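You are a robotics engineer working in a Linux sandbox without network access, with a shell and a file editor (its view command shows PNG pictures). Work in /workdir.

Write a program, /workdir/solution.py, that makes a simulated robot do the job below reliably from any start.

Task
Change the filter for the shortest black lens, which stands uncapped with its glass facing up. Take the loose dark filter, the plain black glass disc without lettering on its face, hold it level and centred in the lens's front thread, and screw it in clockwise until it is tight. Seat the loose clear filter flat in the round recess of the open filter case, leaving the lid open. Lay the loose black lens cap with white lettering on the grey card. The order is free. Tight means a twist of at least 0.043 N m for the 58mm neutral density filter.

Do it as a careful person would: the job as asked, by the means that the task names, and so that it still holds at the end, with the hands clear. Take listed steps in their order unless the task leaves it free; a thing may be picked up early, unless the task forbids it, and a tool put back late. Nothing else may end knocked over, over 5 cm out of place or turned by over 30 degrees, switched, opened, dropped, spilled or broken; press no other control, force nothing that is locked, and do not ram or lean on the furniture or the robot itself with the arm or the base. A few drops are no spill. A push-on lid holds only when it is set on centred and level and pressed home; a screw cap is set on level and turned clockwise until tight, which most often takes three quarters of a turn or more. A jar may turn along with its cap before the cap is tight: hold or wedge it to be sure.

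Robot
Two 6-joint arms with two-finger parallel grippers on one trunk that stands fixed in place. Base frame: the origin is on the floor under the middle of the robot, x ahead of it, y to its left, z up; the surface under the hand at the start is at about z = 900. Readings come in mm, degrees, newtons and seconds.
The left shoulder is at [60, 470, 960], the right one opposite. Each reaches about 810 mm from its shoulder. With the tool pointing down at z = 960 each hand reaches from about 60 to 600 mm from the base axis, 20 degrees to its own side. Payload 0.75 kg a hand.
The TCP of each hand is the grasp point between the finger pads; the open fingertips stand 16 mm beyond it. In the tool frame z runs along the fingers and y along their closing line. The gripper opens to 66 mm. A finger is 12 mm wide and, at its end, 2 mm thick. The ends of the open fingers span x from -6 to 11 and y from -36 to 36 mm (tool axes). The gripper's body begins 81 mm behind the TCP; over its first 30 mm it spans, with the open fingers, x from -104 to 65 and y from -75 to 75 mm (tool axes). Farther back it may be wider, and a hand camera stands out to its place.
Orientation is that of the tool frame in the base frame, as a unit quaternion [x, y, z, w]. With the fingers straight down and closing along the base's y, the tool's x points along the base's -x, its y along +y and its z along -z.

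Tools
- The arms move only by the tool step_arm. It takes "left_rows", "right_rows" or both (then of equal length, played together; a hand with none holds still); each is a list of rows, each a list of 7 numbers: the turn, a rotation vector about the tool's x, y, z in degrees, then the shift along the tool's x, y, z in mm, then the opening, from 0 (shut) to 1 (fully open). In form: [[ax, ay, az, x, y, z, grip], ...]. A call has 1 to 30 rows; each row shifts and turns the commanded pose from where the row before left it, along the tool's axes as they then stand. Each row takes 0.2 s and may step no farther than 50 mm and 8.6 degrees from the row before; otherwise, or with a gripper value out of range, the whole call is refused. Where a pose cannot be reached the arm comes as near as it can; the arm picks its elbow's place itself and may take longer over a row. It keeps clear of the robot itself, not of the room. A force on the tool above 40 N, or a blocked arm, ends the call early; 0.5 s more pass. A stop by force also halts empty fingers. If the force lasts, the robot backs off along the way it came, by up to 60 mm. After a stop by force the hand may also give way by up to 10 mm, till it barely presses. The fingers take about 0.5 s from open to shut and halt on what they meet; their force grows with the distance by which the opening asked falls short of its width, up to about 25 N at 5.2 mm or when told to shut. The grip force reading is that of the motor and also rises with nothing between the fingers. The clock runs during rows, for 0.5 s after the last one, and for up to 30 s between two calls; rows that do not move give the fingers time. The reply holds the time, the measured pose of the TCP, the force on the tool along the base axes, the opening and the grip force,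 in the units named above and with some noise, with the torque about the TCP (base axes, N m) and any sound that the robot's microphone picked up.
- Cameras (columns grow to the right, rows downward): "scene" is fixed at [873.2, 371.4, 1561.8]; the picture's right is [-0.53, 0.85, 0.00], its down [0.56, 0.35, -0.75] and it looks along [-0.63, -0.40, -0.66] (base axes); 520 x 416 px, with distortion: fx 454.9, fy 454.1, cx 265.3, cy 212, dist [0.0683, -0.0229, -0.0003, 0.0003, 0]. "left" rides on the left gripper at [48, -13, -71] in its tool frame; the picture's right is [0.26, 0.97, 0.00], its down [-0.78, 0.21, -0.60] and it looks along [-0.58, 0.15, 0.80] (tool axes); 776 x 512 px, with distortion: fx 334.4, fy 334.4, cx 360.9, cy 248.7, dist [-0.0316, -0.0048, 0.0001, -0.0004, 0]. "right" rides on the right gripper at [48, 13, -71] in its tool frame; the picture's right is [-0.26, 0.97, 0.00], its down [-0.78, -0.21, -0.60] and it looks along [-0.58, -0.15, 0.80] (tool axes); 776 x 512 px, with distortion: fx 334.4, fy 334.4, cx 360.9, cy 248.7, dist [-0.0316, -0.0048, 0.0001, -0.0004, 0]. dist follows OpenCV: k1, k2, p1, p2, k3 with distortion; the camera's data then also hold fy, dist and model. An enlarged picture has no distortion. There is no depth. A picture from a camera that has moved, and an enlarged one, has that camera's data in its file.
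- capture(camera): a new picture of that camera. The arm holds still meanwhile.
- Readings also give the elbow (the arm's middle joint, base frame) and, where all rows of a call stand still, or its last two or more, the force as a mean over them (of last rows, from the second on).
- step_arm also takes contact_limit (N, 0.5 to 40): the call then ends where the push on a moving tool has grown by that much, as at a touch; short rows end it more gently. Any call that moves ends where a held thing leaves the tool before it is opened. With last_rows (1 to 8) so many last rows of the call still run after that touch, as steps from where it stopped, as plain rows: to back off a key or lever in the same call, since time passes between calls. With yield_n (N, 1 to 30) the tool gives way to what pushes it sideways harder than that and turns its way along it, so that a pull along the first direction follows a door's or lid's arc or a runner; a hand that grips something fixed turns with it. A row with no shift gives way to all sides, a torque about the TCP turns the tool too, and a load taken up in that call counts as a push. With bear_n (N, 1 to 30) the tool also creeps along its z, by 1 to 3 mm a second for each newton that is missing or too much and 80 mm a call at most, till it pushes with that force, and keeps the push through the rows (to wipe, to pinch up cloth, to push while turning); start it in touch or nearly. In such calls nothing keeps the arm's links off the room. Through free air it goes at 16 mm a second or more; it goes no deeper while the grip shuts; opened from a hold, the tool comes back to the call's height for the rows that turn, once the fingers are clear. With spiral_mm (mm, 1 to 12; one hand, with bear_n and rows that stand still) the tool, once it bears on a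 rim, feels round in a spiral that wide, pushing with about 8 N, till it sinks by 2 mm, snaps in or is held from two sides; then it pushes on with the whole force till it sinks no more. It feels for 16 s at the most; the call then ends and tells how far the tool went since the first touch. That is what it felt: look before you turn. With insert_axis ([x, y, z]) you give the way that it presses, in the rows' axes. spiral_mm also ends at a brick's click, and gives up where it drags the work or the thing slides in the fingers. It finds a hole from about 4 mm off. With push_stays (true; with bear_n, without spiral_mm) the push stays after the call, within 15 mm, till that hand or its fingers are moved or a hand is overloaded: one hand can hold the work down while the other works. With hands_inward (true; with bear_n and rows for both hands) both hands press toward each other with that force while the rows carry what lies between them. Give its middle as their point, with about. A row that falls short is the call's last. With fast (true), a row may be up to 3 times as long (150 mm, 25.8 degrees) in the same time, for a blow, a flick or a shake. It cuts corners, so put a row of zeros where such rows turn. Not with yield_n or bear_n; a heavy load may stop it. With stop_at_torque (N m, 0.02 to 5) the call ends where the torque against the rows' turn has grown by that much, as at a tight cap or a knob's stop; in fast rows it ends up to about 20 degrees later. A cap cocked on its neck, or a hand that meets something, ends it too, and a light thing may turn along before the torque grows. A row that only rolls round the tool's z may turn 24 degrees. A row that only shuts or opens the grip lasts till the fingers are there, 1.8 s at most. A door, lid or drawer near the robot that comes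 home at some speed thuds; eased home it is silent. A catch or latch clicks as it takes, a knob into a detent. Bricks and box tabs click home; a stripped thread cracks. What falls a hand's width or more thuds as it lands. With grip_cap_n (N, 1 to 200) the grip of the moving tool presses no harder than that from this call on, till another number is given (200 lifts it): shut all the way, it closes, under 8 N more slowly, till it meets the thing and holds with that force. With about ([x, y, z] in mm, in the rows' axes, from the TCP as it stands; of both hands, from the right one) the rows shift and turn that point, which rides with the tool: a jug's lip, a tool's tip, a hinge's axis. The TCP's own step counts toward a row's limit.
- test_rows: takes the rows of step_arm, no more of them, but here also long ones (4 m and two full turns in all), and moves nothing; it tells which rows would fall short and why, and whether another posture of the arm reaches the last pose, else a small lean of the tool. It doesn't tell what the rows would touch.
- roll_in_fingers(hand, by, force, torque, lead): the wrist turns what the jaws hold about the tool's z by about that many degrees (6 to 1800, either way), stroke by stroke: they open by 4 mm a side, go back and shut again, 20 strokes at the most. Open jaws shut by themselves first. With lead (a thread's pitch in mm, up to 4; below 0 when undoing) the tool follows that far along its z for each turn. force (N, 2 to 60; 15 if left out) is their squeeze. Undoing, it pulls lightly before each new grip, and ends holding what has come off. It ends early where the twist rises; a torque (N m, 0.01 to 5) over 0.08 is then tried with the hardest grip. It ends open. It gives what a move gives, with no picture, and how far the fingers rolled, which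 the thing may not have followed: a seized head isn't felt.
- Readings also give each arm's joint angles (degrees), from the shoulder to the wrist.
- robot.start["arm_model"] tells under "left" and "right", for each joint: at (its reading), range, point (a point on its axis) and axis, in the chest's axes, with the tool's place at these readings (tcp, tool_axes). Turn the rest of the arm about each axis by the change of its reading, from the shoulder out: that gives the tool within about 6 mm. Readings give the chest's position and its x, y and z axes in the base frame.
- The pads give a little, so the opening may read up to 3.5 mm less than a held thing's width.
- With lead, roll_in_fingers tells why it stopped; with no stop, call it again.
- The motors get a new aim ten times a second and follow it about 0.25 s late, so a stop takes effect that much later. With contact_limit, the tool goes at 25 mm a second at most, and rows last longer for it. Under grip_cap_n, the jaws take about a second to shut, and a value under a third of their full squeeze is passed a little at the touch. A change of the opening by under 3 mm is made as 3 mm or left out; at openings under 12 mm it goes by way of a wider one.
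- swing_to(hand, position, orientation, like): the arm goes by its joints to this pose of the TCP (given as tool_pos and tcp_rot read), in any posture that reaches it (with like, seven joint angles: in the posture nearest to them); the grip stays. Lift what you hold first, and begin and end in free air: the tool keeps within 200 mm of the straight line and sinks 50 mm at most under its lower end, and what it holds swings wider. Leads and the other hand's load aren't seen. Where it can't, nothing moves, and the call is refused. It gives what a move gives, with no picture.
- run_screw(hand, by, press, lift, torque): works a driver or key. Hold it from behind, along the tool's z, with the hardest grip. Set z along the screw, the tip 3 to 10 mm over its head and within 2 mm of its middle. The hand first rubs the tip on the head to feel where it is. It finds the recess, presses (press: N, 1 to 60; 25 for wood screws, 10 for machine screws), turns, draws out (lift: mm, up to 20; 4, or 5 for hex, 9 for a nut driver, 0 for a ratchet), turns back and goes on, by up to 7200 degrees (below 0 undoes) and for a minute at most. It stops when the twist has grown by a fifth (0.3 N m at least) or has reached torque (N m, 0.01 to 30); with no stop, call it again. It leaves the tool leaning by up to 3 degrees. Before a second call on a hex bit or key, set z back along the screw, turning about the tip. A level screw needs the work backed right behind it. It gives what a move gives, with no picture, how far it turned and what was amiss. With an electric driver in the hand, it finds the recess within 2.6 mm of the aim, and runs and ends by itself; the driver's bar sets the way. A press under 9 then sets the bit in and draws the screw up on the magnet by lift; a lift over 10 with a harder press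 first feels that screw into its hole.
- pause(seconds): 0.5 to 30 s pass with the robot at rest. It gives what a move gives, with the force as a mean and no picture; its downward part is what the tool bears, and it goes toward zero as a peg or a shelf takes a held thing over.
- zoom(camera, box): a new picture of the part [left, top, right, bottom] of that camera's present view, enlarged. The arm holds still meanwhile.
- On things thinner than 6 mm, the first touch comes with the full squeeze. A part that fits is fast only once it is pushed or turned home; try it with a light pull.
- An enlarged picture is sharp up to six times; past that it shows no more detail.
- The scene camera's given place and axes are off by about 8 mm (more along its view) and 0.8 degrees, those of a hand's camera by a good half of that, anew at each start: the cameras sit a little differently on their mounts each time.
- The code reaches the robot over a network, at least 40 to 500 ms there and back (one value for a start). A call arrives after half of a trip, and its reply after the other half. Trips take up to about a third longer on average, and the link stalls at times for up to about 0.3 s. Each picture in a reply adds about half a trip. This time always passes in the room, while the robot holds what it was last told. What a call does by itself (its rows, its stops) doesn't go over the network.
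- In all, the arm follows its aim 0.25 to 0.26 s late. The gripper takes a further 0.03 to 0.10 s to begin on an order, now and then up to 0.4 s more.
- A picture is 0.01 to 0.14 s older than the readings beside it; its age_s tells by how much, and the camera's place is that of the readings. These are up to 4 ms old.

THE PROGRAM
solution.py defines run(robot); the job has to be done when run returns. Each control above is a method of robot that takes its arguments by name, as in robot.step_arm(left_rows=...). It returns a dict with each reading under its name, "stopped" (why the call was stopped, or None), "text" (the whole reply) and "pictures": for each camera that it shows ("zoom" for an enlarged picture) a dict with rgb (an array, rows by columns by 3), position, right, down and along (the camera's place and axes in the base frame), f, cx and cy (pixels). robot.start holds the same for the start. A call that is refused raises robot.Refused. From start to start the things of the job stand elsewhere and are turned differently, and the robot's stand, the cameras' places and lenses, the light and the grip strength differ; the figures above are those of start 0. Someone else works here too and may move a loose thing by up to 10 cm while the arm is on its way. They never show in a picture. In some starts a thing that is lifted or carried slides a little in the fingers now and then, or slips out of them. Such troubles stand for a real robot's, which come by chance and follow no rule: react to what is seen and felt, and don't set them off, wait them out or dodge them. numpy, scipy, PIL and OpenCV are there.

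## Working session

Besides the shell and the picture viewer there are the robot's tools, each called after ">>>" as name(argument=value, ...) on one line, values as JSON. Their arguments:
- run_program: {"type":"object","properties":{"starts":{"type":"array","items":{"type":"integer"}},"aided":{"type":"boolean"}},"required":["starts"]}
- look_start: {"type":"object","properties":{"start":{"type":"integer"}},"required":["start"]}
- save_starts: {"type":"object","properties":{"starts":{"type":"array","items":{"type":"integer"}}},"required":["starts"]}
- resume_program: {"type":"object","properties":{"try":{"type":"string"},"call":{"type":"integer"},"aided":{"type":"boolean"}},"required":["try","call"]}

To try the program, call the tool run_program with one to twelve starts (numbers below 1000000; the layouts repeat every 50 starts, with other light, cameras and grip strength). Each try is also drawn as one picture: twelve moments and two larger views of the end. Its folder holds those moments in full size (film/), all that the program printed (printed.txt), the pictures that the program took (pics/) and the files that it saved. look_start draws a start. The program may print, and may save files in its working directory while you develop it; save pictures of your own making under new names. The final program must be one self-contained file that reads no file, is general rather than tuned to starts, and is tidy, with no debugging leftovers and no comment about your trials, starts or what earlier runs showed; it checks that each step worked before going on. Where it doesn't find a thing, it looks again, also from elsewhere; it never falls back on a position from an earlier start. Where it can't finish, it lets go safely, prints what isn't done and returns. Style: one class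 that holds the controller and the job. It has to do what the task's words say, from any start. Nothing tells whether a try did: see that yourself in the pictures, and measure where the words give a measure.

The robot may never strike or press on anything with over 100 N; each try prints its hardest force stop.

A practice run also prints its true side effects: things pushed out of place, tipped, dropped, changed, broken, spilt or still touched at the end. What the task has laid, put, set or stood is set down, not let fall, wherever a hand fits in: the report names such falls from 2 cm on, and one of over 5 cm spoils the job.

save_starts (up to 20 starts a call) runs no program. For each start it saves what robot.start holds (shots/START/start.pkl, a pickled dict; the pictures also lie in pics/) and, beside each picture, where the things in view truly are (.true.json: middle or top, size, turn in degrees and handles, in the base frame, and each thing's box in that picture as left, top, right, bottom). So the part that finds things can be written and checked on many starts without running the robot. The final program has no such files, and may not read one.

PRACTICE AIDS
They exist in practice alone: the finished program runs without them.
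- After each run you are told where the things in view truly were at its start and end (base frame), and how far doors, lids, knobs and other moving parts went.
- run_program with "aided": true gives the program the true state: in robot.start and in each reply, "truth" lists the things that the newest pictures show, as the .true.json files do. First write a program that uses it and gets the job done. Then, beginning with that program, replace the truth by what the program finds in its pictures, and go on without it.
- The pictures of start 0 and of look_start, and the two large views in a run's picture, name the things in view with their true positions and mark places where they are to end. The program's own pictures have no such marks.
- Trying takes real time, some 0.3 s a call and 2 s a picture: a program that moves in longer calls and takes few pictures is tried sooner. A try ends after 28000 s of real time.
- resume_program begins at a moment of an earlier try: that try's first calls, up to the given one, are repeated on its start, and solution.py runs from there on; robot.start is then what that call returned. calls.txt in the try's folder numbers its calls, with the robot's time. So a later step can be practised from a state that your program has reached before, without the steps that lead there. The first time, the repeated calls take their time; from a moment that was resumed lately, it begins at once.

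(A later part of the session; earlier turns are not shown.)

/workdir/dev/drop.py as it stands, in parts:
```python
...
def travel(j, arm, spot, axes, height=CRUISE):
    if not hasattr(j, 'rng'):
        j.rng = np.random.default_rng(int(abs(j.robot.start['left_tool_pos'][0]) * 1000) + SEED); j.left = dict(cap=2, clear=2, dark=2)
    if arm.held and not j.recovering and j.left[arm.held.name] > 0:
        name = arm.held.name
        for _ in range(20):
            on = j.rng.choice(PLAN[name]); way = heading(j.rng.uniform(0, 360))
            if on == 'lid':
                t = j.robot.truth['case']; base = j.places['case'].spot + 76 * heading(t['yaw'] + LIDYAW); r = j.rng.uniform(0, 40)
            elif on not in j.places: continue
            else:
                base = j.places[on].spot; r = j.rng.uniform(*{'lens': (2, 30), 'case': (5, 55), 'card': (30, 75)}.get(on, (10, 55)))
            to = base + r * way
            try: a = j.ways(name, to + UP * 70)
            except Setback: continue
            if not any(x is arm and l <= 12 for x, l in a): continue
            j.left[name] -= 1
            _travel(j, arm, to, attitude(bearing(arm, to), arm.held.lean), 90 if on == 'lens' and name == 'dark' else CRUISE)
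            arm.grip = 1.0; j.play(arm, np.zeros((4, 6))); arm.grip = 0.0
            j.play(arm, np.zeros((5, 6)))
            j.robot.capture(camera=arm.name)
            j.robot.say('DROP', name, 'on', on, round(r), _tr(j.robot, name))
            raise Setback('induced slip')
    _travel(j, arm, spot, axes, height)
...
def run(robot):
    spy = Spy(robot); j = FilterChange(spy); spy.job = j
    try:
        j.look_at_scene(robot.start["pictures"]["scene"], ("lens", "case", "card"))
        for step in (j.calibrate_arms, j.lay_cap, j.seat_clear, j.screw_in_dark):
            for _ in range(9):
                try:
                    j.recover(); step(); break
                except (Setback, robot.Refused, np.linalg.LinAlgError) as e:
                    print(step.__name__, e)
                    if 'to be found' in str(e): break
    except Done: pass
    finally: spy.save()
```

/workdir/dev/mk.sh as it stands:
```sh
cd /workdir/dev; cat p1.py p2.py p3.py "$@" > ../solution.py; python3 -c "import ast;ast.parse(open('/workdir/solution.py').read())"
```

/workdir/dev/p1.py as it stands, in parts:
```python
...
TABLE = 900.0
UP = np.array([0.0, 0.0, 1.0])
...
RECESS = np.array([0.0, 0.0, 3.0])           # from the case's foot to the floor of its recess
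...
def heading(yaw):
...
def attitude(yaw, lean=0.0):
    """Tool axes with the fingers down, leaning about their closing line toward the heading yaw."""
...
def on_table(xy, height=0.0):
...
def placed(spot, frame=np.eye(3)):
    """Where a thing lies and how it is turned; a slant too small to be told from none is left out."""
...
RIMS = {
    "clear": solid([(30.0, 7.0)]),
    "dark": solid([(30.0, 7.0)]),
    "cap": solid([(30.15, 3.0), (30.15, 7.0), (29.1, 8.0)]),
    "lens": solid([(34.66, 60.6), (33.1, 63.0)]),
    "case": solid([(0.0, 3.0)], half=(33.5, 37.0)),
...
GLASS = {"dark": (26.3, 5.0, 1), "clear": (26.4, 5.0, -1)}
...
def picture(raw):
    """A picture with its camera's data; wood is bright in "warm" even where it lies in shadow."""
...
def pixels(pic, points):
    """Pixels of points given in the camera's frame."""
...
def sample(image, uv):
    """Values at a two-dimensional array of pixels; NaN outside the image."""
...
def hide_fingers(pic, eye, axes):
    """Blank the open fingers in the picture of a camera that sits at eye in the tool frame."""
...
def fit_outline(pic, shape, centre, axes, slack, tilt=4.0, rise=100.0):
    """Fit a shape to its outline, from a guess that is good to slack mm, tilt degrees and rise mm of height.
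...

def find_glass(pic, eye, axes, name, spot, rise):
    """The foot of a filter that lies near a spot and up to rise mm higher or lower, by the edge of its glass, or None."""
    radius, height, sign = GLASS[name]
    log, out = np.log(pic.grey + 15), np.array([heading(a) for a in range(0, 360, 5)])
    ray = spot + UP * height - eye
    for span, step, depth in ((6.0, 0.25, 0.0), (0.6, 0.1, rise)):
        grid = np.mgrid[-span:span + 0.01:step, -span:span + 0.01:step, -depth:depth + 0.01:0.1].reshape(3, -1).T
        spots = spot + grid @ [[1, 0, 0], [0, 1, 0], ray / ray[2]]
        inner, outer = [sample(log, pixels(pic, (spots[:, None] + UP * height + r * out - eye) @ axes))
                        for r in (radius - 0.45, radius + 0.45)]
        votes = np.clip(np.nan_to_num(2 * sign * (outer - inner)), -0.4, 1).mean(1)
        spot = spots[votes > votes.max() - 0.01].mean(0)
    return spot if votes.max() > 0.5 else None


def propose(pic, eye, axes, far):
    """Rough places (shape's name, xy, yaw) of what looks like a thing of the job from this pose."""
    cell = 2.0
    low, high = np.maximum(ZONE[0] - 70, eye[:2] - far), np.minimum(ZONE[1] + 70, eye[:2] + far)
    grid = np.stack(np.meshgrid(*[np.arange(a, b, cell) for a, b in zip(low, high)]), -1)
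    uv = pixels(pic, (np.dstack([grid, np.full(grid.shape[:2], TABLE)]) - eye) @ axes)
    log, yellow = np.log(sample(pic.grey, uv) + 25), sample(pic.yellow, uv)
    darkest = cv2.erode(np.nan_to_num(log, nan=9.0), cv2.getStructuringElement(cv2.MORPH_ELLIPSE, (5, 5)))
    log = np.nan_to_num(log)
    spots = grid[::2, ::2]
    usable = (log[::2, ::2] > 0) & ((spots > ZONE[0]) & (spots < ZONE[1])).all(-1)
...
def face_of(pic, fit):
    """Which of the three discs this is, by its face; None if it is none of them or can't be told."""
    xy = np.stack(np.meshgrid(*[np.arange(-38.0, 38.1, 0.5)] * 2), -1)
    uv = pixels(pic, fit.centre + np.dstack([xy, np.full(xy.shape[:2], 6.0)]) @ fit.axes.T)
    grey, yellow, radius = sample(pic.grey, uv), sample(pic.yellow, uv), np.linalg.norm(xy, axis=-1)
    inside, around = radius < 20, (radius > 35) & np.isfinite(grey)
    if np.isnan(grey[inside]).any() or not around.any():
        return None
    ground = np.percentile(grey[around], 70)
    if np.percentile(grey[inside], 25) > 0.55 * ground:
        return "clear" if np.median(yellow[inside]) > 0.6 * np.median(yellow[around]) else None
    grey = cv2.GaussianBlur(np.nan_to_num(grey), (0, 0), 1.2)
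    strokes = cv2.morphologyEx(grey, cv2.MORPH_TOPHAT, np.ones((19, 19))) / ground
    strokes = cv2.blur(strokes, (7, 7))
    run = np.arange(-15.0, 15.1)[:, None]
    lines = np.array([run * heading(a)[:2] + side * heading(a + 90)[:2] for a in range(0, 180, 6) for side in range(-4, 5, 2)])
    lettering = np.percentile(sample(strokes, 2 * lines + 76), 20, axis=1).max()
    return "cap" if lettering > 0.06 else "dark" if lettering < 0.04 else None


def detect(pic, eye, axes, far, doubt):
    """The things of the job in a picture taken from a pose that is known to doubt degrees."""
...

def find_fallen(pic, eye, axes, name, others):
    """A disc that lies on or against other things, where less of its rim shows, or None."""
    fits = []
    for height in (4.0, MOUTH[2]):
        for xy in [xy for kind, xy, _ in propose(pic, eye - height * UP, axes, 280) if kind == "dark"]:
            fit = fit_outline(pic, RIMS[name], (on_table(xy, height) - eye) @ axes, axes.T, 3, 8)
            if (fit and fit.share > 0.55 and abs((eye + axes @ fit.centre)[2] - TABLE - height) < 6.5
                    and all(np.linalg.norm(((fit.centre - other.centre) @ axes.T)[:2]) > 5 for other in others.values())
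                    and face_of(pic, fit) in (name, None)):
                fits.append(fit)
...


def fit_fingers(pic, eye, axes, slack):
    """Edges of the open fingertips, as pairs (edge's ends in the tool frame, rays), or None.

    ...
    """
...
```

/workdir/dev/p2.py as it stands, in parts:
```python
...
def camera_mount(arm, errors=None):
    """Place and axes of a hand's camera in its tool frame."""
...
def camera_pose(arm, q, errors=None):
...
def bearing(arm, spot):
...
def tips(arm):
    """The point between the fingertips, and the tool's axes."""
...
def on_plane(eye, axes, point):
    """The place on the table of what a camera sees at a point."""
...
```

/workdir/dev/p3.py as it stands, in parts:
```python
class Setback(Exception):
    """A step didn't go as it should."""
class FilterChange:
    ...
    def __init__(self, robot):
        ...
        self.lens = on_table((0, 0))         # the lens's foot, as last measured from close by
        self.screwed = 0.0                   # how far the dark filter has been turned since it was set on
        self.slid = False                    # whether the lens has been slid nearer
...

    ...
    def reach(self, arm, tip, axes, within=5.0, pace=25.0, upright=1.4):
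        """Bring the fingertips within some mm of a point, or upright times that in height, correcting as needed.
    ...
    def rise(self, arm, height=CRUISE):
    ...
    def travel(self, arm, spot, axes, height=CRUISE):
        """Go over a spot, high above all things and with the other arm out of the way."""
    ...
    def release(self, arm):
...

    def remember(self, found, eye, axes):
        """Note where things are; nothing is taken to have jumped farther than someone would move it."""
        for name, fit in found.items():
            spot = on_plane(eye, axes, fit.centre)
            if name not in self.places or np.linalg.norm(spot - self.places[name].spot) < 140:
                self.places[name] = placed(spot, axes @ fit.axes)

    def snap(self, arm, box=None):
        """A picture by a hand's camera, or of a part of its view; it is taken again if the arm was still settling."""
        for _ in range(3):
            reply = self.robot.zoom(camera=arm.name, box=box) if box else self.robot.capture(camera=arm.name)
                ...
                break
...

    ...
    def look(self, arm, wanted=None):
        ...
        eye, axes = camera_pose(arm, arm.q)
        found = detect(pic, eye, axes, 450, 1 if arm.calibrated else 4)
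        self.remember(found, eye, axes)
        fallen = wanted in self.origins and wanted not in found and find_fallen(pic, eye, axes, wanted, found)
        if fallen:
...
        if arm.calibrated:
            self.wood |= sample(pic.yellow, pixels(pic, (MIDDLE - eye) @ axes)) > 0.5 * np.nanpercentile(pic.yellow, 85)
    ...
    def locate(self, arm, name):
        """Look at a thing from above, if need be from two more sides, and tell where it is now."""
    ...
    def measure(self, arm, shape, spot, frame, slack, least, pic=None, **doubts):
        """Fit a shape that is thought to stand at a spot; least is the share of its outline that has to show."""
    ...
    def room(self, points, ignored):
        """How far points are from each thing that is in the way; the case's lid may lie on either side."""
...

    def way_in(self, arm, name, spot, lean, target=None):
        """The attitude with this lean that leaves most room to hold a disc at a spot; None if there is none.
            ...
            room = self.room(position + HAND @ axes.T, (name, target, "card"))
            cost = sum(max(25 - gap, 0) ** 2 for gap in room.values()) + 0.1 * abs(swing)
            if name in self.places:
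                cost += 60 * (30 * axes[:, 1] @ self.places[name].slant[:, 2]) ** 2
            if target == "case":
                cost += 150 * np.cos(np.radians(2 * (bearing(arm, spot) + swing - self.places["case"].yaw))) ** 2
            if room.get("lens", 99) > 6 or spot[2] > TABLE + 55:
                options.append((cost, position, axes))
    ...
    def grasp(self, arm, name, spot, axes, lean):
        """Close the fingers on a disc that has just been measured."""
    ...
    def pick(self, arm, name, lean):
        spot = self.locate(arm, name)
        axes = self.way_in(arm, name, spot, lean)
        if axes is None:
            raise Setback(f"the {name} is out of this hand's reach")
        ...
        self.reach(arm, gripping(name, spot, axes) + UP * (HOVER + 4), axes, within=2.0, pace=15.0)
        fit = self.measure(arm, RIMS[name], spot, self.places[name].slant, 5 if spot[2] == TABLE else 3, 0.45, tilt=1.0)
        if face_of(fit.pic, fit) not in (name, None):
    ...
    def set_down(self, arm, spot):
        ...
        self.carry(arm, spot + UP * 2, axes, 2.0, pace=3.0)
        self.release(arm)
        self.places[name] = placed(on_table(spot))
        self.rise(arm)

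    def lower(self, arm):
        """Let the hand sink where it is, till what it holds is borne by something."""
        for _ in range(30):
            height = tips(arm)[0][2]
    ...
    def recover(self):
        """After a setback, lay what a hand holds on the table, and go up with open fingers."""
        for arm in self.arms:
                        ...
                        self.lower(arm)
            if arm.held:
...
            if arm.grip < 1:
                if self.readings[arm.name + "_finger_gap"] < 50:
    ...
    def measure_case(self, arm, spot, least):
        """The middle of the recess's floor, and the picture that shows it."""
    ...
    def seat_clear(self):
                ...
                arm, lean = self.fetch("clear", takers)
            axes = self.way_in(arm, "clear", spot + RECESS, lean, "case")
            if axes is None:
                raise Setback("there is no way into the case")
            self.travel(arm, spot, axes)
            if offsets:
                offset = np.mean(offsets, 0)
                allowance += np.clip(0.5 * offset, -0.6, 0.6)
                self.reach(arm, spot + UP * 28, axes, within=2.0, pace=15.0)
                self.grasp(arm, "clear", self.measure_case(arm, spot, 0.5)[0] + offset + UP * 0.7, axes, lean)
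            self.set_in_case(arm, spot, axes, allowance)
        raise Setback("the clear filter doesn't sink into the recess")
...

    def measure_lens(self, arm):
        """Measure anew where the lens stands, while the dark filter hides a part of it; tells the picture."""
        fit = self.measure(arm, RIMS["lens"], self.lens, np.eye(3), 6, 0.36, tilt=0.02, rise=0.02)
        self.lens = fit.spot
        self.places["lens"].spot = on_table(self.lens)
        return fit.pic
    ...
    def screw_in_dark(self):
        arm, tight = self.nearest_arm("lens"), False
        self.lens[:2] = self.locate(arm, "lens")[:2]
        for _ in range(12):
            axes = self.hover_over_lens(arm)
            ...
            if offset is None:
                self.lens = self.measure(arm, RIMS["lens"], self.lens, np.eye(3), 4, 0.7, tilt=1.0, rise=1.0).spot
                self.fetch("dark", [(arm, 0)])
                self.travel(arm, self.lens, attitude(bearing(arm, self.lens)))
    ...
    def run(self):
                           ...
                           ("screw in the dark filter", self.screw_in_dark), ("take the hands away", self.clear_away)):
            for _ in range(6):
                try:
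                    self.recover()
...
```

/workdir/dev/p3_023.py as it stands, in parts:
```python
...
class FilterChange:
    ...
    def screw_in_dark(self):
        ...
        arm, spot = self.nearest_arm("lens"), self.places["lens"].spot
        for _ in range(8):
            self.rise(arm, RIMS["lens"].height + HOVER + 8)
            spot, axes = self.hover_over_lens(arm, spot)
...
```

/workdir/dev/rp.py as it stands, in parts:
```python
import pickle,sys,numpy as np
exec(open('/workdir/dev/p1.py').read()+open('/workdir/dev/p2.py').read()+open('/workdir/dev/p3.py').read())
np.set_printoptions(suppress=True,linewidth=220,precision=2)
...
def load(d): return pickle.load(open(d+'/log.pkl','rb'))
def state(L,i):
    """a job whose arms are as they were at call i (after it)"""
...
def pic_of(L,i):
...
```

```bash
cd /workdir; python3 - <<'E'
p=open('dev/p1.py').read()
def rep(a,b):
    global p
    assert p.count(a)==1,a
    p=p.replace(a,b)
a=p.index("def find_glass("); b=p.index("def propose(")
p=p[:a]+'''def find_glass(pic, eye, axes, name, spot, rise):
    """The foot of a filter that lies near a spot and up to rise mm higher or lower, by the edge of its glass, or None.

    If no sharp edge is near, a rough one is sought farther off, where a fallen filter would lie askew.
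    """
    radius, height, sign = GLASS[name]
    log, out = np.log(pic.grey + 15), np.array([heading(a) for a in range(0, 360, 5)])
    ray = spot + UP * height - eye

    def search(middle, span, step, depth, width):
        grid = np.mgrid[-span:span + 0.01:step, -span:span + 0.01:step, -depth:depth + 0.01:0.1].reshape(3, -1).T
        feet = middle + grid @ [[1, 0, 0], [0, 1, 0], ray / ray[2]]
        inner, outer = [sample(log, pixels(pic, (feet[:, None] + UP * height + r * out - eye) @ axes))
                        for r in (radius - width / 2, radius + width / 2)]
        votes = np.clip(np.nan_to_num(2 * sign * (outer - inner)), -0.4, 1).mean(1)
        return feet[votes > votes.max() - 0.01].mean(0), votes.max()

    foot, vote = search(search(spot, 6.0, 0.25, 0.0, 0.9)[0], 0.6, 0.1, rise, 0.9)
    if vote > 0.5:
        return foot
    foot, vote = search(spot, 28.0, 0.7, 0.0, 1.8)
    return foot if vote > 0.6 and np.linalg.norm(foot - spot) > 2 else None


'''+p[b:]
a=p.index("def find_fallen("); b=p.index("def fit_fingers(")
p=p[:a]+'''def find_fallen(pic, eye, axes, name, spot, others):
    """A disc near a spot that lies on or against other things, so that less of its rim shows, or None."""
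    fits = [fit_outline(pic, RIMS[name], (on_table(xy, 4) - eye) @ axes, axes.T, 3, 8)
            for kind, xy, _ in propose(pic, eye, axes, 280) if kind == "dark" and np.linalg.norm(xy - spot[:2]) < 90]
    fits = [fit for fit in fits if fit and fit.share > 0.55 and abs((eye + axes @ fit.centre)[2] - TABLE - 4) < 6.5
            and all(np.linalg.norm((axes @ (fit.centre - other.centre))[:2]) > 5 for other in others.values())
            and face_of(pic, fit) in (name, None)]
    return max(fits, key=lambda fit: fit.share, default=None)


'''+p[b:]
rep('''    if np.percentile(grey[inside], 25) > 0.55 * ground:
        return "clear" if np.median(yellow[inside]) > 0.6 * np.median(yellow[around]) else None
''','''    bright = np.mean(grey[inside] > 0.55 * ground)
    if bright > 0.25:
        return "clear" if bright > 0.75 and np.median(yellow[inside]) > 0.6 * np.median(yellow[around]) else None
''')
open('dev/p1.py','w').write(p)

p=open('dev/p3.py').read()
a=p.index("    def remember("); b=p.index("    def snap(")
p=p[:a]+'''    def remember(self, found, eye, axes):
        """Note where things are, and tell which; nothing is taken to have jumped farther than someone would move it."""
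        noted = {}
        for name, fit in found.items():
            spot = on_plane(eye, axes, fit.centre)
            if name not in self.places or np.linalg.norm(spot - self.places[name].spot) < 140:
                noted[name], self.places[name] = fit, placed(spot, axes @ fit.axes)
        return noted

'''+p[b:]
rep('''        found = detect(pic, eye, axes, 450, 1 if arm.calibrated else 4)
        self.remember(found, eye, axes)
        fallen = wanted in self.origins and wanted not in found and find_fallen(pic, eye, axes, wanted, found)
        if fallen:
            found[wanted], self.places[wanted] = fallen, placed(eye + axes @ fallen.centre, axes @ fallen.axes)
''','''        found = self.remember(detect(pic, eye, axes, 450, 1 if arm.calibrated else 4), eye, axes)
        if wanted in self.origins and wanted not in found:
            fit = find_fallen(pic, eye, axes, wanted, self.places[wanted].spot, found)
            if fit:
                found[wanted], self.places[wanted] = fit, placed(eye + axes @ fit.centre, axes @ fit.axes)
''')
rep("def way_in(self, arm, name, spot, lean, target=None):","def way_in(self, arm, name, spot, lean, target=None, up=UP):")
rep('''            cost = sum(max(25 - gap, 0) ** 2 for gap in room.values()) + 0.1 * abs(swing)
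            if name in self.places:
                cost += 60 * (30 * axes[:, 1] @ self.places[name].slant[:, 2]) ** 2
''','''            cost = sum(max(25 - gap, 0) ** 2 for gap in room.values()) + 0.1 * abs(swing) + (250 * axes[:, 1] @ up) ** 2
''')
rep(''' > 6 or spot[2] > TABLE + 55:''',''' > 6:''')
rep('''        spot = self.locate(arm, name)
        axes = self.way_in(arm, name, spot, lean)
''','''        spot, slant = self.locate(arm, name), self.places[name].slant
        axes = self.way_in(arm, name, spot, lean, up=slant[:, 2])
''')
rep("spot, self.places[name].slant, 5 if","spot, slant, 5 if")
rep('''        """After a setback, lay what a hand holds on the table, and go up with open fingers."""''',
'''        """After a setback, lay what a hand holds on the table, go up with open fingers, and look for what has fallen."""''')
rep('''            if arm.held:
                self.places[arm.held.name], arm.held = placed(on_table(tips(arm)[0])), None
''','''            lost, arm.held = arm.held, None
''')
rep('''                self.release(arm)
            self.rise(arm)

''','''                self.release(arm)
            self.rise(arm)
            if lost:
                self.places[lost.name] = placed(on_table(tips(arm)[0]))
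                self.locate(arm, lost.name)

''')
rep('''            axes = self.way_in(arm, "clear", spot + RECESS, lean, "case")
            if axes is None:
                raise Setback("there is no way into the case")
            self.travel(arm, spot, axes)
            if offsets:
                offset = np.mean(offsets, 0)
                allowance += np.clip(0.5 * offset, -0.6, 0.6)
                self.reach(arm, spot + UP * 28, axes, within=2.0, pace=15.0)
                self.grasp(arm, "clear", self.measure_case(arm, spot, 0.5)[0] + offset + UP * 0.7, axes, lean)
''','''            offset = np.mean(offsets or [np.zeros(3)], 0)
            slope = 0.1 * offset / max(np.linalg.norm(offset), 6)      # off the middle, it rides up on the recess's edge
            axes = self.way_in(arm, "clear", spot + RECESS, lean, "case", UP - slope)
            if axes is None:
                raise Setback("there is no way into the case")
            self.travel(arm, spot, axes)
            if offsets:
                allowance += np.clip(0.5 * offset, -0.6, 0.6) * bool(times_set)
                self.reach(arm, spot + UP * 28, axes, within=2.0, pace=15.0)
                floor = self.measure_case(arm, spot, 0.4)[0]
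                self.grasp(arm, "clear", floor + offset + UP * (0.7 + 25 * np.linalg.norm(slope)), axes, lean)
''')
rep('''        self.screwed = 0.0 ''','''        self.lens_seen = False               # whether the last such look has found it
        self.screwed = 0.0 ''')
rep('''    def measure_lens(self, arm):
        """Measure anew where the lens stands, while the dark filter hides a part of it; tells the picture."""
        fit = self.measure(arm, RIMS["lens"], self.lens, np.eye(3), 6, 0.36, tilt=0.02, rise=0.02)
        self.lens = fit.spot
''','''    def measure_lens(self, arm, bare=False):
        """Measure where the lens stands, and its height if the dark filter hides no part of it; tells the picture."""
        slack, least, doubt = (4, 0.7, 1.0) if bare else (6, 0.36, 0.02)
        self.lens_seen = False
        fit = self.measure(arm, RIMS["lens"], self.lens, np.eye(3), slack, least, tilt=doubt, rise=doubt)
        self.lens, self.lens_seen = fit.spot, True
''')
rep('''        self.lens[:2] = self.locate(arm, "lens")[:2]
''','''        if self.lens_seen:
            self.travel(arm, self.lens, attitude(bearing(arm, self.lens)))
        else:
            self.lens[:2] = self.locate(arm, "lens")[:2]
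''')
rep('''                self.lens = self.measure(arm, RIMS["lens"], self.lens, np.eye(3), 4, 0.7, tilt=1.0, rise=1.0).spot
''','''                self.measure_lens(arm, bare=True)
''')
rep("for _ in range(6):\n                try:","for _ in range(8):\n                try:")
open('dev/p3.py','w').write(p)
E
sed -i "s/^PLAN = .*/PLAN = {'cap': ['dark'], 'clear': ['case', 'case', 'case', 'lid', 'card'], 'dark': ['lens']}/; s/j.left = dict(cap=2, clear=2, dark=2)/j.left = dict(cap=0, clear=3, dark=2)/; s/'case': (5, 55)/'case': (3, 45)/; s/'lens': (2, 30)/'lens': (2, 22)/; s/range(9)/range(12)/" dev/drop.py
sh dev/mk.sh spy.py drop.py; cat dev/h5.py | head -30; ls dev
```

```text
exec(open("/workdir/dev/h2.py").read().rsplit("if __name__",1)[0])
for s in S[::3]:
    t=s['truth']; eye,axes=s['eye'],s['axes']; t0=time.time()
    if 'seat_clear' in s['tag'] and 'pick' not in s['tag'] and 'check_hold' not in s['tag']:
        pic,f=case_fit(s); floor=eye+axes@f.centre+RECESS
        if s['gap']<64: o=find_glass(pic,eye,axes,'clear',s['tip']+s['A']@[3.5,0,3.3],2.0); print('hand',s['d'],s['i'],(o-s['tip'])@s['A'])
        else: o=find_glass(pic,eye,axes,'clear',floor,0.0); print('case',s['d'],s['i'],o-floor,t['clear']['tilt'])
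    elif 'inspect_dark' in s['tag'] and s['i']<620:
        pic=picture(s['raw']); f=fit_outline(pic,RIMS['lens'],(on_table(s['tip'])-eye)@axes,axes.T,6,tilt=0.02,rise=0.02); m=eye+axes@f.centre+MOUTH
        print('lens',s['d'],s['i'],find_glass(pic,eye,axes,'dark',m-UP,2.5)-m,'%.1fs'%(time.time()-t0))
a1.py
a2.py
a3.py
a4.py
a5.py
a6.py
a7.py
ba.py
ba_008_start0_left.pkl
ba_008_start0_right.pkl
ba_008_start2_left.pkl
ba_008_start2_right.pkl
ba_008_start39_left.pkl
ba_008_start39_right.pkl
ba_008_start5_left.pkl
ba_008_start5_right.pkl
base.py
c1.py
c2.py
c3.py
c4.py
c5.py
c6.py
c7.py
c8.py
close_l.pkl
close_r.pkl
drop.py
e1.py
e2.py
e3.py
f1.py
f2.py
f3.py
f4.py
f5.py
f6.py
fing.py
g1.py
g2.py
h1.py
h2.py
h3.py
h4.py
h5.py
h6.py
h7.py
insp.pkl
l1.py
l2.py
mk.sh
mkres.py
moves.pkl
o1.txt
o2.txt
p1.py
p1_023.py
p1_029.py
p1_031.py
p1_old.py
p2.py
p2_023.py
p2_031.py
p3.py
p3_021.py
p3_023.py
p3_029.py
p3_030.py
p3_031.py
picks.pkl
pk.py
plan.py
plot.py
res.py
rp.py
s1.py
s2.py
s3.py
slips.py
spy.py
sum.sh
t1.py
t2.py
t3.py
t4.py
t5.py
t6.py
t7.py
t8.py
tr.sh
truecal.pkl
views.pkl
vis.py
x0.py
x1.py
x10.py
x11.py
x12.py
x2.py
x3.py
x4.py
x5.py
x6.py
x7.py
x8.py
x9.py
xcal.py
```

```bash
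cd /workdir; cat > dev/s4.py <<'E'
exec(open('/workdir/dev/rp.py').read())
import glob
from multiprocessing import Pool
def bright(pic, fit):
    xy = np.stack(np.meshgrid(*[np.arange(-38.0, 38.1, 0.5)] * 2), -1)
    uv = pixels(pic, fit.centre + np.dstack([xy, np.full(xy.shape[:2], 6.0)]) @ fit.axes.T)
    grey, radius = sample(pic.grey, uv), np.linalg.norm(xy, axis=-1)
    inside, around = radius < 20, (radius > 35) & np.isfinite(grey)
    if np.isnan(grey[inside]).any() or not around.any(): return None
    return np.mean(grey[inside] > 0.55 * np.percentile(grey[around], 70))
F=face_of
def one(d):
    global face_of
    L=load(d); out=[]
    def g(pic,fit):
        r=F(pic,fit); out.append((d[5:],i,bright(pic,fit),r,round(fit.centre[2]))); return r
    face_of=g
    for i,(n,k,o,m) in enumerate(L[1:],1):
        if n!='capture' or k['camera']=='scene' or i%2: continue
        j=state(L,i); arm=[a for a in j.arms if a.name==k['camera']][0]
        pic,_=pic_of(L,i); hide_fingers(pic,*camera_mount(arm)); eye,axes=camera_pose(arm,arm.q)
        detect(pic,eye,axes,450,1 if arm.calibrated else 4)
    return out
R=sum(Pool(8).map(one,sorted(glob.glob('runs/03[01]*'))),[])
for n in ('dark','cap','clear',None):
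    b=np.array([r[2] for r in R if r[3]==n and r[2] is not None]); print(n,len(b),np.percentile(b,[0,50,90,99,100]).round(2))
print([r for r in R if r[2] is not None and 0.2<r[2]<0.8])
E
nproc; time python3 dev/s4.py
```

```text
2
dark 167 [0.   0.   0.   0.12 0.12]
cap 151 [0.   0.05 0.17 0.18 0.19]
clear 131 [0.88 1.   1.   1.   1.  ]
None 1 [0.94 0.94 0.94 0.94 0.94]
[]
real	0m32.786s
user	0m59.023s
sys	0m3.470s
```

```bash
cd /workdir; sed -i 's/if bright > 0.25:/if bright > 0.35:/' dev/p1.py; sh dev/mk.sh spy.py drop.py
```

```text
(no output)
```

>>> run_program(starts=[18,19,20,21], aided=true)

```text
start 18: the program ran to its end; ended at 736 s after 429 calls; force stops 0; side effects: filter uv58 was dropped, not set down; picture: runs/034_start18/film.png
truly, at the start (base frame, mm): standard prime lens middle [380.0, -120.0, 936.0], turned -90.0 degrees; 58mm UV filter middle [378.0, 55.0, 903.0], turned 68.0 degrees; 58mm UV filter case top [311.0, 267.0, 903.0], turned 114.0 degrees; standard prime front cap middle [301.0, -319.0, 904.0], turned 141.0 degrees; plastic grey card middle [528.0, 52.0, 901.0], turned -63.0 degrees; standard prime focus switch middle [385.0, -158.0, 931.0], slid to 0.0 (shut 0.0, open 4.0); standard lens focus ring middle [380.0, -120.0, 949.0], turned to 0.0 degrees (shut 0.0, open 110.0); 58mm neutral density filter middle [450.0, -220.0, 903.0], turned -90.0 degrees; standard prime rear cap middle [380.0, -120.0, 907.0], turned -90.0 degrees; 58mm UV filter case middle [311.0, 267.0, 904.0], turned 114.0 degrees; 58mm UV filter case lid middle [383.0, 300.0, 905.0], turned to 175.0 degrees (shut 0.0, open 175.0); 58mm neutral density filter case lid middle [650.0, -227.0, 922.0], turned to -0.0 degrees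 (shut 0.0, open 175.0); 58mm neutral density filter case middle [652.0, -226.0, 913.0], turned -71.0 degrees; 77mm polarizing filter case lid middle [711.0, -205.0, 923.0], turned to -0.0 degrees (shut 0.0, open 175.0); 77mm polarizer ring middle [711.0, -205.0, 920.0], turned to -0.0 degrees (shut 0.0, open 360.0); 77mm polarizing filter middle [712.0, -205.0, 916.0], turned -56.0 degrees
truly, at the end (base frame, mm): standard prime lens middle [378.0, -117.0, 936.0], turned -76.0 degrees; 58mm UV filter middle [311.0, 266.0, 907.0], turned 152.0 degrees; 58mm UV filter case top [311.0, 267.0, 903.0], turned 114.0 degrees; standard prime front cap middle [526.0, 53.0, 906.0], turned -155.0 degrees; plastic grey card middle [529.0, 50.0, 901.0], turned -63.0 degrees; 58mm neutral density filter middle [378.0, -117.0, 967.0], turned -159.0 degrees; standard lens focus ring middle [378.0, -117.0, 949.0], turned to 0.0 degrees (shut 0.0, open 110.0); standard prime rear cap middle [378.0, -117.0, 907.0], turned -77.0 degrees; 58mm neutral density filter case lid middle [650.0, -227.0, 922.0], turned to -0.0 degrees (shut 0.0, open 175.0); 58mm UV filter case middle [311.0, 267.0, 904.0], turned 114.0 degrees; 58mm UV filter case lid middle [383.0, 300.0, 905.0], turned to 175.0 degrees (shut 0.0, open 175.0); 58mm neutral density filter case middle [652.0, -226.0, 913.0], turned -71.0 degrees; 77mm polarizing filter case lid middle [711.0, -205.0, 923.0], turned to -0.0 degrees (shut 0.0, open 175.0); 77mm polarizer ring middle [711.0, -205.0, 920.0], turned to -0.0 degrees (shut 0.0, open 360.0); 77mm polarizing filter middle [712.0, -205.0, 916.0], turned -56.0 degrees; 77mm polarizing filter case middle [713.0, -205.0, 914.0], turned -71.0 degrees
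truly, parts that move: standard prime focus switch slides from 0 (shut) to 4 (open) mm: 0 at the start, 0 to 0 on the way, 0 at the end; standard lens focus ring turns from 0 (shut) to 110 (open) degrees: 0 at the start, 0 to 0 on the way, 0 at the end; 58mm UV filter case lid turns from 0 (shut) to 175 (open) degrees: 175 at the start, 175 to 175 on the way, 175 at the end; 58mm neutral density filter case lid turns from 0 (shut) to 175 (open) degrees: -0 at the start, -0 to -0 on the way, -0 at the end; 77mm polarizing filter case lid turns from 0 (shut) to 175 (open) degrees: -0 at the start, -0 to -0 on the way, -0 at the end; 77mm polarizer ring turns from 0 (shut) to 360 (open) degrees: -0 at the start, -0 to -0 on the way, -0 at the end; 58mm polarizing filter case lid turns from 0 (shut) to 175 (open) degrees: -0 at the start, -0 to -0 on the way, -0 at the end; 82mm UV filter case lid turns from 0 (shut) to 175 (open) degrees: -0 at the start, -0 to -0 on the way, -0 at the end
lay_cap a thing isn't where it was expected
seat_clear induced slip
seat_clear induced slip
seat_clear induced slip
screw_in_dark induced slip
screw_in_dark the dark is no longer where it was

start 19: the program ran to its end; ended at 1665 s after 1085 calls; force stops 0; side effects: filter uv58 was dropped, not set down; picture: runs/034_start19/film.png
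truly, at the start (base frame, mm): standard prime lens middle [380.0, -20.0, 936.0], turned -90.0 degrees; 58mm UV filter middle [378.0, 170.0, 903.0], turned -76.0 degrees; 58mm UV filter case top [490.0, 327.0, 903.0], turned -44.0 degrees; standard prime front cap middle [445.0, -260.0, 904.0], turned -68.0 degrees; plastic grey card middle [564.0, 111.0, 901.0], turned -148.0 degrees; standard lens focus ring middle [380.0, -20.0, 949.0], turned to 0.0 degrees (shut 0.0, open 110.0); standard prime rear cap middle [380.0, -20.0, 907.0], turned -90.0 degrees; 58mm neutral density filter middle [450.0, -120.0, 903.0], turned -90.0 degrees; 58mm UV filter case lid middle [435.0, 271.0, 905.0], turned to 175.0 degrees (shut 0.0, open 175.0); 58mm UV filter case middle [490.0, 327.0, 904.0], turned -44.0 degrees; 58mm neutral density filter case lid middle [650.0, -127.0, 922.0], turned to -0.0 degrees (shut 0.0, open 175.0); 58mm neutral density filter case middle [652.0, -126.0, 913.0], turned -71.0 degrees
truly, at the end (base frame, mm): standard prime lens middle [371.0, -16.0, 936.0], turned -66.0 degrees; 58mm UV filter middle [497.0, 337.0, 908.0], turned -70.0 degrees; 58mm UV filter case top [498.0, 338.0, 903.0], turned -44.0 degrees; standard prime front cap middle [564.0, 112.0, 906.0], turned -14.0 degrees; plastic grey card middle [564.0, 111.0, 901.0], turned -148.0 degrees; 58mm neutral density filter middle [371.0, -16.0, 967.0], turned 28.0 degrees; standard lens focus ring middle [371.0, -16.0, 949.0], turned to 0.0 degrees (shut 0.0, open 110.0); standard prime rear cap middle [371.0, -16.0, 907.0], turned -66.0 degrees; 58mm neutral density filter case lid middle [650.0, -127.0, 922.0], turned to -0.0 degrees (shut 0.0, open 175.0); 58mm neutral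 density filter case middle [652.0, -126.0, 913.0], turned -71.0 degrees; 58mm UV filter case lid middle [443.0, 282.0, 905.0], turned to 175.0 degrees (shut 0.0, open 175.0); 58mm UV filter case middle [498.0, 338.0, 904.0], turned -44.0 degrees; 77mm polarizing filter case lid middle [711.0, -105.0, 923.0], turned to -0.0 degrees (shut 0.0, open 175.0); 77mm polarizer ring middle [711.0, -105.0, 920.0], turned to -0.0 degrees (shut 0.0, open 360.0); 77mm polarizing filter middle [712.0, -105.0, 916.0], turned -56.0 degrees; 77mm polarizing filter case middle [713.0, -105.0, 914.0], turned -71.0 degrees
truly, parts that move: standard lens focus ring turns from 0 (shut) to 110 (open) degrees: 0 at the start, 0 to 0 on the way, 0 at the end; 58mm UV filter case lid turns from 0 (shut) to 175 (open) degrees: 175 at the start, 174.9 to 175 on the way, 175 at the end; 58mm neutral density filter case lid turns from 0 (shut) to 175 (open) degrees: -0 at the start, -0 to -0 on the way, -0 at the end; 58mm polarizing filter case lid turns from 0 (shut) to 175 (open) degrees: -0 at the start, -0 to -0 on the way, -0 at the end; 58mm polarizer ring turns from 0 (shut) to 360 (open) degrees: 0 at the start, 0 to 0 on the way, 0 at the end; 82mm UV filter case lid turns from 0 (shut) to 175 (open) degrees: -0 at the start, -0 to -0 on the way, -0 at the end; 77mm polarizing filter case lid turns from 0 (shut) to 175 (open) degrees: -0 at the start, -0 to -0 on the way, -0 at the end; 77mm polarizer ring turns from 0 (shut) to 360 (open) degrees: -0 at the start, -0 to -0 on the way, -0 at the end
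seat_clear a thing isn't where it was expected
seat_clear induced slip
seat_clear induced slip
seat_clear the clear has tipped in the fingers
seat_clear the clear has slipped out
seat_clear the clear has slipped out
seat_clear the clear is no longer where it was
seat_clear the clear filter doesn't sink into the recess
seat_clear the clear has slipped out
seat_clear the clear is no longer where it was
seat_clear a thing isn't where it was expected
seat_clear the clear filter doesn't sink into the recess
screw_in_dark induced slip
screw_in_dark the dark is no longer where it was
screw_in_dark a thing isn't where it was expected
screw_in_dark the dark has slipped out

start 20: the program ran to its end; ended at 718 s after 444 calls; force stops 0; side effects: filter uv58 was dropped, not set down; picture: runs/034_start20/film.png
truly, at the start (base frame, mm): standard prime lens middle [380.0, -120.0, 936.0], turned -90.0 degrees; 58mm UV filter middle [402.0, 88.0, 903.0], turned 32.0 degrees; 58mm UV filter case top [572.0, 235.0, 903.0], turned -119.0 degrees; standard prime front cap middle [399.0, -315.0, 904.0], turned 165.0 degrees; plastic grey card middle [557.0, 91.0, 901.0], turned 19.0 degrees; standard lens focus ring middle [380.0, -120.0, 949.0], turned to 0.0 degrees (shut 0.0, open 110.0); standard prime rear cap middle [380.0, -120.0, 907.0], turned -90.0 degrees; 58mm neutral density filter middle [450.0, -220.0, 903.0], turned -90.0 degrees; 58mm UV filter case lid middle [503.0, 273.0, 905.0], turned to 175.0 degrees (shut 0.0, open 175.0); 58mm UV filter case middle [572.0, 235.0, 904.0], turned -119.0 degrees; 58mm neutral density filter case lid middle [650.0, -227.0, 922.0], turned to -0.0 degrees (shut 0.0, open 175.0)
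truly, at the end (base frame, mm): standard prime lens middle [372.0, -116.0, 936.0], turned -61.0 degrees; 58mm UV filter middle [573.0, 236.0, 907.0], turned -64.0 degrees; 58mm UV filter case top [573.0, 236.0, 903.0], turned -118.0 degrees; standard prime front cap middle [557.0, 91.0, 906.0], turned -147.0 degrees; plastic grey card middle [557.0, 91.0, 901.0], turned 19.0 degrees; 58mm neutral density filter middle [372.0, -116.0, 967.0], turned -165.0 degrees; standard lens focus ring middle [372.0, -116.0, 949.0], turned to 0.0 degrees (shut 0.0, open 110.0); standard prime focus switch middle [395.0, -147.0, 931.0], slid to 0.0 (shut 0.0, open 4.0); standard prime rear cap middle [372.0, -116.0, 907.0], turned -64.0 degrees; 58mm neutral density filter case lid middle [650.0, -227.0, 922.0], turned to -0.0 degrees (shut 0.0, open 175.0); 58mm neutral density filter case middle [652.0, -227.0, 913.0], turned -71.0 degrees; 77mm polarizing filter case lid middle [711.0, -205.0, 923.0], turned to -0.0 degrees (shut 0.0, open 175.0); 77mm polarizer ring middle [711.0, -205.0, 920.0], turned to -0.0 degrees (shut 0.0, open 360.0); 77mm polarizing filter middle [712.0, -205.0, 916.0], turned -56.0 degrees; 77mm polarizing filter case middle [713.0, -205.0, 914.0], turned -71.0 degrees; 58mm UV filter case lid middle [504.0, 273.0, 905.0], turned to 175.0 degrees (shut 0.0, open 175.0)
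truly, parts that move: standard lens focus ring turns from 0 (shut) to 110 (open) degrees: 0 at the start, 0 to 0 on the way, 0 at the end; 58mm UV filter case lid turns from 0 (shut) to 175 (open) degrees: 175 at the start, 175 to 175 on the way, 175 at the end; 58mm neutral density filter case lid turns from 0 (shut) to 175 (open) degrees: -0 at the start, -0 to -0 on the way, -0 at the end; 58mm polarizing filter case lid turns from 0 (shut) to 175 (open) degrees: -0 at the start, -0 to -0 on the way, -0 at the end; 58mm polarizer ring turns from 0 (shut) to 360 (open) degrees: 0 at the start, 0 to 0 on the way, 0 at the end; 82mm UV filter case lid turns from 0 (shut) to 175 (open) degrees: -0 at the start, -0 to -0 on the way, -0 at the end; standard prime focus switch slides from 0 (shut) to 4 (open) mm: 0 at the start, 0 to 0 on the way, 0 at the end; 77mm polarizing filter case lid turns from 0 (shut) to 175 (open) degrees: -0 at the start, -0 to -0 on the way, -0 at the end
seat_clear induced slip
seat_clear induced slip
seat_clear the clear has tipped in the fingers
seat_clear induced slip
seat_clear the clear has tipped in the fingers
screw_in_dark induced slip
screw_in_dark the dark is no longer where it was

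start 21: the program ran to its end; ended at 677 s after 406 calls; force stops 0; side effects: filter uv58 was dropped, not set down; picture: runs/034_start21/film.png
truly, at the start (base frame, mm): standard prime lens middle [380.0, -120.0, 936.0], turned -90.0 degrees; 58mm UV filter middle [385.0, 129.0, 903.0], turned 37.0 degrees; 58mm UV filter case top [412.0, 274.0, 903.0], turned -160.0 degrees; standard prime front cap middle [279.0, -216.0, 904.0], turned 142.0 degrees; plastic grey card middle [526.0, -44.0, 901.0], turned -78.0 degrees; standard lens focus ring middle [380.0, -120.0, 949.0], turned to 0.0 degrees (shut 0.0, open 110.0); standard prime rear cap middle [380.0, -120.0, 907.0], turned -90.0 degrees; 58mm neutral density filter middle [450.0, -220.0, 903.0], turned -90.0 degrees; 58mm UV filter case middle [412.0, 274.0, 904.0], turned -160.0 degrees; 58mm UV filter case lid middle [385.0, 348.0, 905.0], turned to 175.0 degrees (shut 0.0, open 175.0); 58mm neutral density filter case lid middle [650.0, -227.0, 922.0], turned to -0.0 degrees (shut 0.0, open 175.0); 58mm neutral density filter case middle [652.0, -226.0, 913.0], turned -71.0 degrees
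truly, at the end (base frame, mm): standard prime lens middle [372.0, -120.0, 936.0], turned -62.0 degrees; 58mm UV filter middle [413.0, 273.0, 907.0], turned -53.0 degrees; 58mm UV filter case top [413.0, 273.0, 903.0], turned -160.0 degrees; standard prime front cap middle [525.0, -42.0, 906.0], turned 133.0 degrees; plastic grey card middle [526.0, -44.0, 901.0], turned -78.0 degrees; 58mm neutral density filter middle [372.0, -120.0, 967.0], turned -165.0 degrees; standard lens focus ring middle [372.0, -120.0, 949.0], turned to 0.0 degrees (shut 0.0, open 110.0); standard prime focus switch middle [394.0, -151.0, 931.0], slid to 0.0 (shut 0.0, open 4.0); standard prime rear cap middle [372.0, -120.0, 907.0], turned -62.0 degrees; 58mm UV filter case lid middle [386.0, 347.0, 905.0], turned to 175.0 degrees (shut 0.0, open 175.0); 58mm neutral density filter case lid middle [650.0, -227.0, 922.0], turned to -0.0 degrees (shut 0.0, open 175.0); 58mm neutral density filter case middle [652.0, -226.0, 913.0], turned -71.0 degrees; 58mm UV filter case middle [413.0, 273.0, 904.0], turned -160.0 degrees; 77mm polarizing filter case lid middle [711.0, -205.0, 923.0], turned to -0.0 degrees (shut 0.0, open 175.0); 77mm polarizer ring middle [711.0, -205.0, 920.0], turned to -0.0 degrees (shut 0.0, open 360.0); 77mm polarizing filter middle [712.0, -205.0, 916.0], turned -56.0 degrees
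truly, parts that move: standard lens focus ring turns from 0 (shut) to 110 (open) degrees: 0 at the start, 0 to 0 on the way, 0 at the end; 58mm UV filter case lid turns from 0 (shut) to 175 (open) degrees: 175 at the start, 175 to 175 on the way, 175 at the end; 58mm neutral density filter case lid turns from 0 (shut) to 175 (open) degrees: -0 at the start, -0 to -0 on the way, -0 at the end; 58mm polarizing filter case lid turns from 0 (shut) to 175 (open) degrees: -0 at the start, -0 to -0 on the way, -0 at the end; 58mm polarizer ring turns from 0 (shut) to 360 (open) degrees: 0 at the start, 0 to 0 on the way, 0 at the end; 82mm UV filter case lid turns from 0 (shut) to 175 (open) degrees: -0 at the start, -0 to -0 on the way, -0 at the end; 77mm polarizing filter case lid turns from 0 (shut) to 175 (open) degrees: -0 at the start, -0 to -0 on the way, -0 at the end; 77mm polarizer ring turns from 0 (shut) to 360 (open) degrees: -0 at the start, -0 to -0 on the way, -0 at the end
lay_cap a thing isn't where it was expected
seat_clear induced slip
seat_clear induced slip
seat_clear the clear has tipped in the fingers
seat_clear induced slip
seat_clear the clear has tipped in the fingers
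screw_in_dark induced slip
screw_in_dark the dark is no longer where it was
```

```bash
cd /workdir; grep "DROP\|inspect_case\|shut\|release\|check_hold\|!!" runs/034_start19/trace.txt | grep -v "seat_clear\| fetch\| pick" | sed 's/  */ /g; s/\[ /[/g; s/\. \]/]/g; s/left//; s/\[49[^]]*\] \[/[/; s/Fz.*//' | awk '$1>160 && $1<640' | cut -c1-130
```

```text
164 t 276 measure  clear [368.4 169. 900] [1] -> !! a thing isn't where it was expected 
180 t 301 shut  [1] -> tip [329.5 208. 903.4] tilt [0.2 -0] q5 3 gap 58.6 
183 t 303 check_hold  [1] -> foot [3.41 0.16 3.1 ]
190 t 317 DROP clear on case 39 clear[499, 365]/-44/0/907
192 t 320 release  [1] -> tip [492.8 363.7 1005.6] tilt [-0. 0.3] q5 3 gap 65.9 
210 t 342 shut  [1] -> tip [493.2 364. 909.9] tilt [0. 0.3] q5 3 gap 58.6 
213 t 344 check_hold  [1] -> foot [3.2 0.06 3.11]
220 t 357 DROP clear on lid 15 clear[445, 264]/-58/6/901
222 t 360 release  [1] -> tip [439.8 260.4 1004.6] tilt [0. 0.] q5 3 gap 65.6 
240 t 385 shut  [1] -> tip [434.9 260.9 907.9] tilt [0.3 0] q5 -102 gap 57.8 
243 t 388 check_hold  [1] -> !! the clear has tipped in the fingers foot [3.1 -0.48 2.93]
246 t 397 set_down  [270. 50. 900.] [3] -> !! the clear has slipped out 
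248 t 399 release  [1] -> tip [269.3 50. 1005.8] tilt [0.1 0.2] q5 3 gap 65.6 
268 t 430 shut  [1] -> tip [371.6 69.9 901.5] tilt [-0. -0.2] q5 -27 gap 58.6 
271 t 433 check_hold  [1] -> foot [2.97 0.1 3.24]
274 t 439 release  [1] -> tip [371. 69.1 1003.6] tilt [-0. -0.2] q5 -27 gap 65.9 
291 t 466 shut  [1] -> tip [373.3 69.3 901.4] tilt [0.2 -0] q5 -27 gap 58.6 
294 t 469 check_hold  [1] -> foot [3.1 0.08 3.41]
299 t 481 carry  [481.6 325.6 913] [1] -> !! the clear has slipped out tip [482.5 325.8 978] tilt [-0.4 0.2] q5 18 gap 10.5 
299 t 481 set_in_case  [481.6 325.6 900] [1] -> !! the clear has slipped out 
304 t 487 release  [1] -> tip [482.5 325.2 1004.4] tilt [-0.6 0.1] q5 18 gap 65.9 
313 t 499 locate  clear [9] -> !! the clear is no longer where it was 
322 t 516 inspect_case  [481.7 325.9 900] [6] -> [-1.8 0.7 0] 
330 t 530 shut  [1] -> tip [483.8 325.8 908.1] tilt [0.1 -0.1] q5 18 gap 58.6 
339 t 539 release  [1] -> tip [491.4 326.2 908.9] tilt [0.1 -0] q5 17 gap 65.9 
347 t 554 inspect_case  [481.7 325.9 900] [8] -> [6.6 3.2 0] 
358 t 571 shut  [1] -> tip [492.9 329. 909.2] tilt [0.1 0.3] q5 32 gap 58.6 
371 t 584 release  [1] -> tip [491.1 328.8 908.9] tilt [0.1 0] q5 32 gap 65.9 
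379 t 598 inspect_case  [481.7 325.9 900] [8] -> [3.9 2.4 0] [2.8 0.7 0] 
390 t 616 shut  [1] -> tip [489.4 329.1 907.8] tilt [0. 0.3] q5 33 gap 58.6 
403 t 628 release  [1] -> tip [489.7 327.8 909.4] tilt [0.1 -0.1] q5 32 gap 65.9 
411 t 642 inspect_case  [481.7 325.9 900] [8] -> [4.1 0.9 0] [3.5 -0.7 0] 
423 t 660 shut  [1] -> tip [490.1 326.7 909.2] tilt [-0.1 -0.1] q5 17 gap 58.6 
434 t 671 release  [1] -> tip [489.4 326.2 909.3] tilt [-0.2 -0.1] q5 17 gap 65.9 
442 t 685 inspect_case  [481.7 325.9 900] [8] -> [3.3 0.3 0] [2.8 -0.7 0] 
452 t 702 shut  [1] -> tip [489.4 326.9 908.1] tilt [-0.1 0.1] q5 17 gap 58.6 
462 t 712 release  [1] -> tip [488.8 325.3 908.6] tilt [-0. -0.2] q5 17 gap 65.9 
470 t 726 inspect_case  [481.7 325.9 900] [8] -> [2.3 -0.7 0] [2. -1.4 0] 
479 t 742 shut  [1] -> tip [488.9 325.9 908.1] tilt [0.1 -0.1] q5 18 gap 58.6 
500 t 762 release  [1] -> tip [485.3 326.4 907.5] tilt [0. -0.1] q5 18 gap 65.9 
511 t 780 inspect_case  [482.3 328.4 900] [6] -> [-1.2 -1.1 0] [-1.1 -1.4 0] 
519 t 792 shut  [1] -> tip [481.2 323.3 907.5] tilt [-0.1 0.1] q5 -72 gap 58.6 
520 t 794 carry  [482.3 328.4 913] [1] -> !! the clear has slipped out tip [481.7 325.6 916.3] tilt [-0. 0.2] q5 -72 gap 28.9 
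520 t 794 set_in_case  [482.3 328.4 900] [1] -> !! the clear has slipped out 
525 t 802 release  [1] -> tip [481.3 326. 1005.9] tilt [-0. 0.3] q5 -71 gap 65.6 
534 t 816 locate  clear [9] -> !! the clear is no longer where it was 
546 t 836 inspect_case  [483.1 327.8 900] [6] -> [0.1 -0.3 0] 
554 t 850 shut  [1] -> tip [485.8 327.3 906.9] tilt [-0.3 -0.3] q5 17 gap 58.6 
565 t 862 release  [1] -> tip [486.1 325.7 908.7] tilt [-0. -0.1] q5 18 gap 65.9 
573 t 876 inspect_case  [483.1 327.8 900] [8] -> [0.5 -2. 0] 
581 t 888 shut  [1] -> tip [483.1 323. 908.1] tilt [0.1 -0.1] q5 -71 gap 58.9 
604 t 909 release  [1] -> tip [484.5 324.6 907.6] tilt [-0.2 0] q5 -72 gap 65.9 
612 t 927 inspect_case  [483.1 327.8 900] [8] -> [2.5 -0.2 0] 
622 t 943 shut  [1] -> tip [489.7 327.7 908.7] tilt [-0. -0.3] q5 17 gap 58.6 
```

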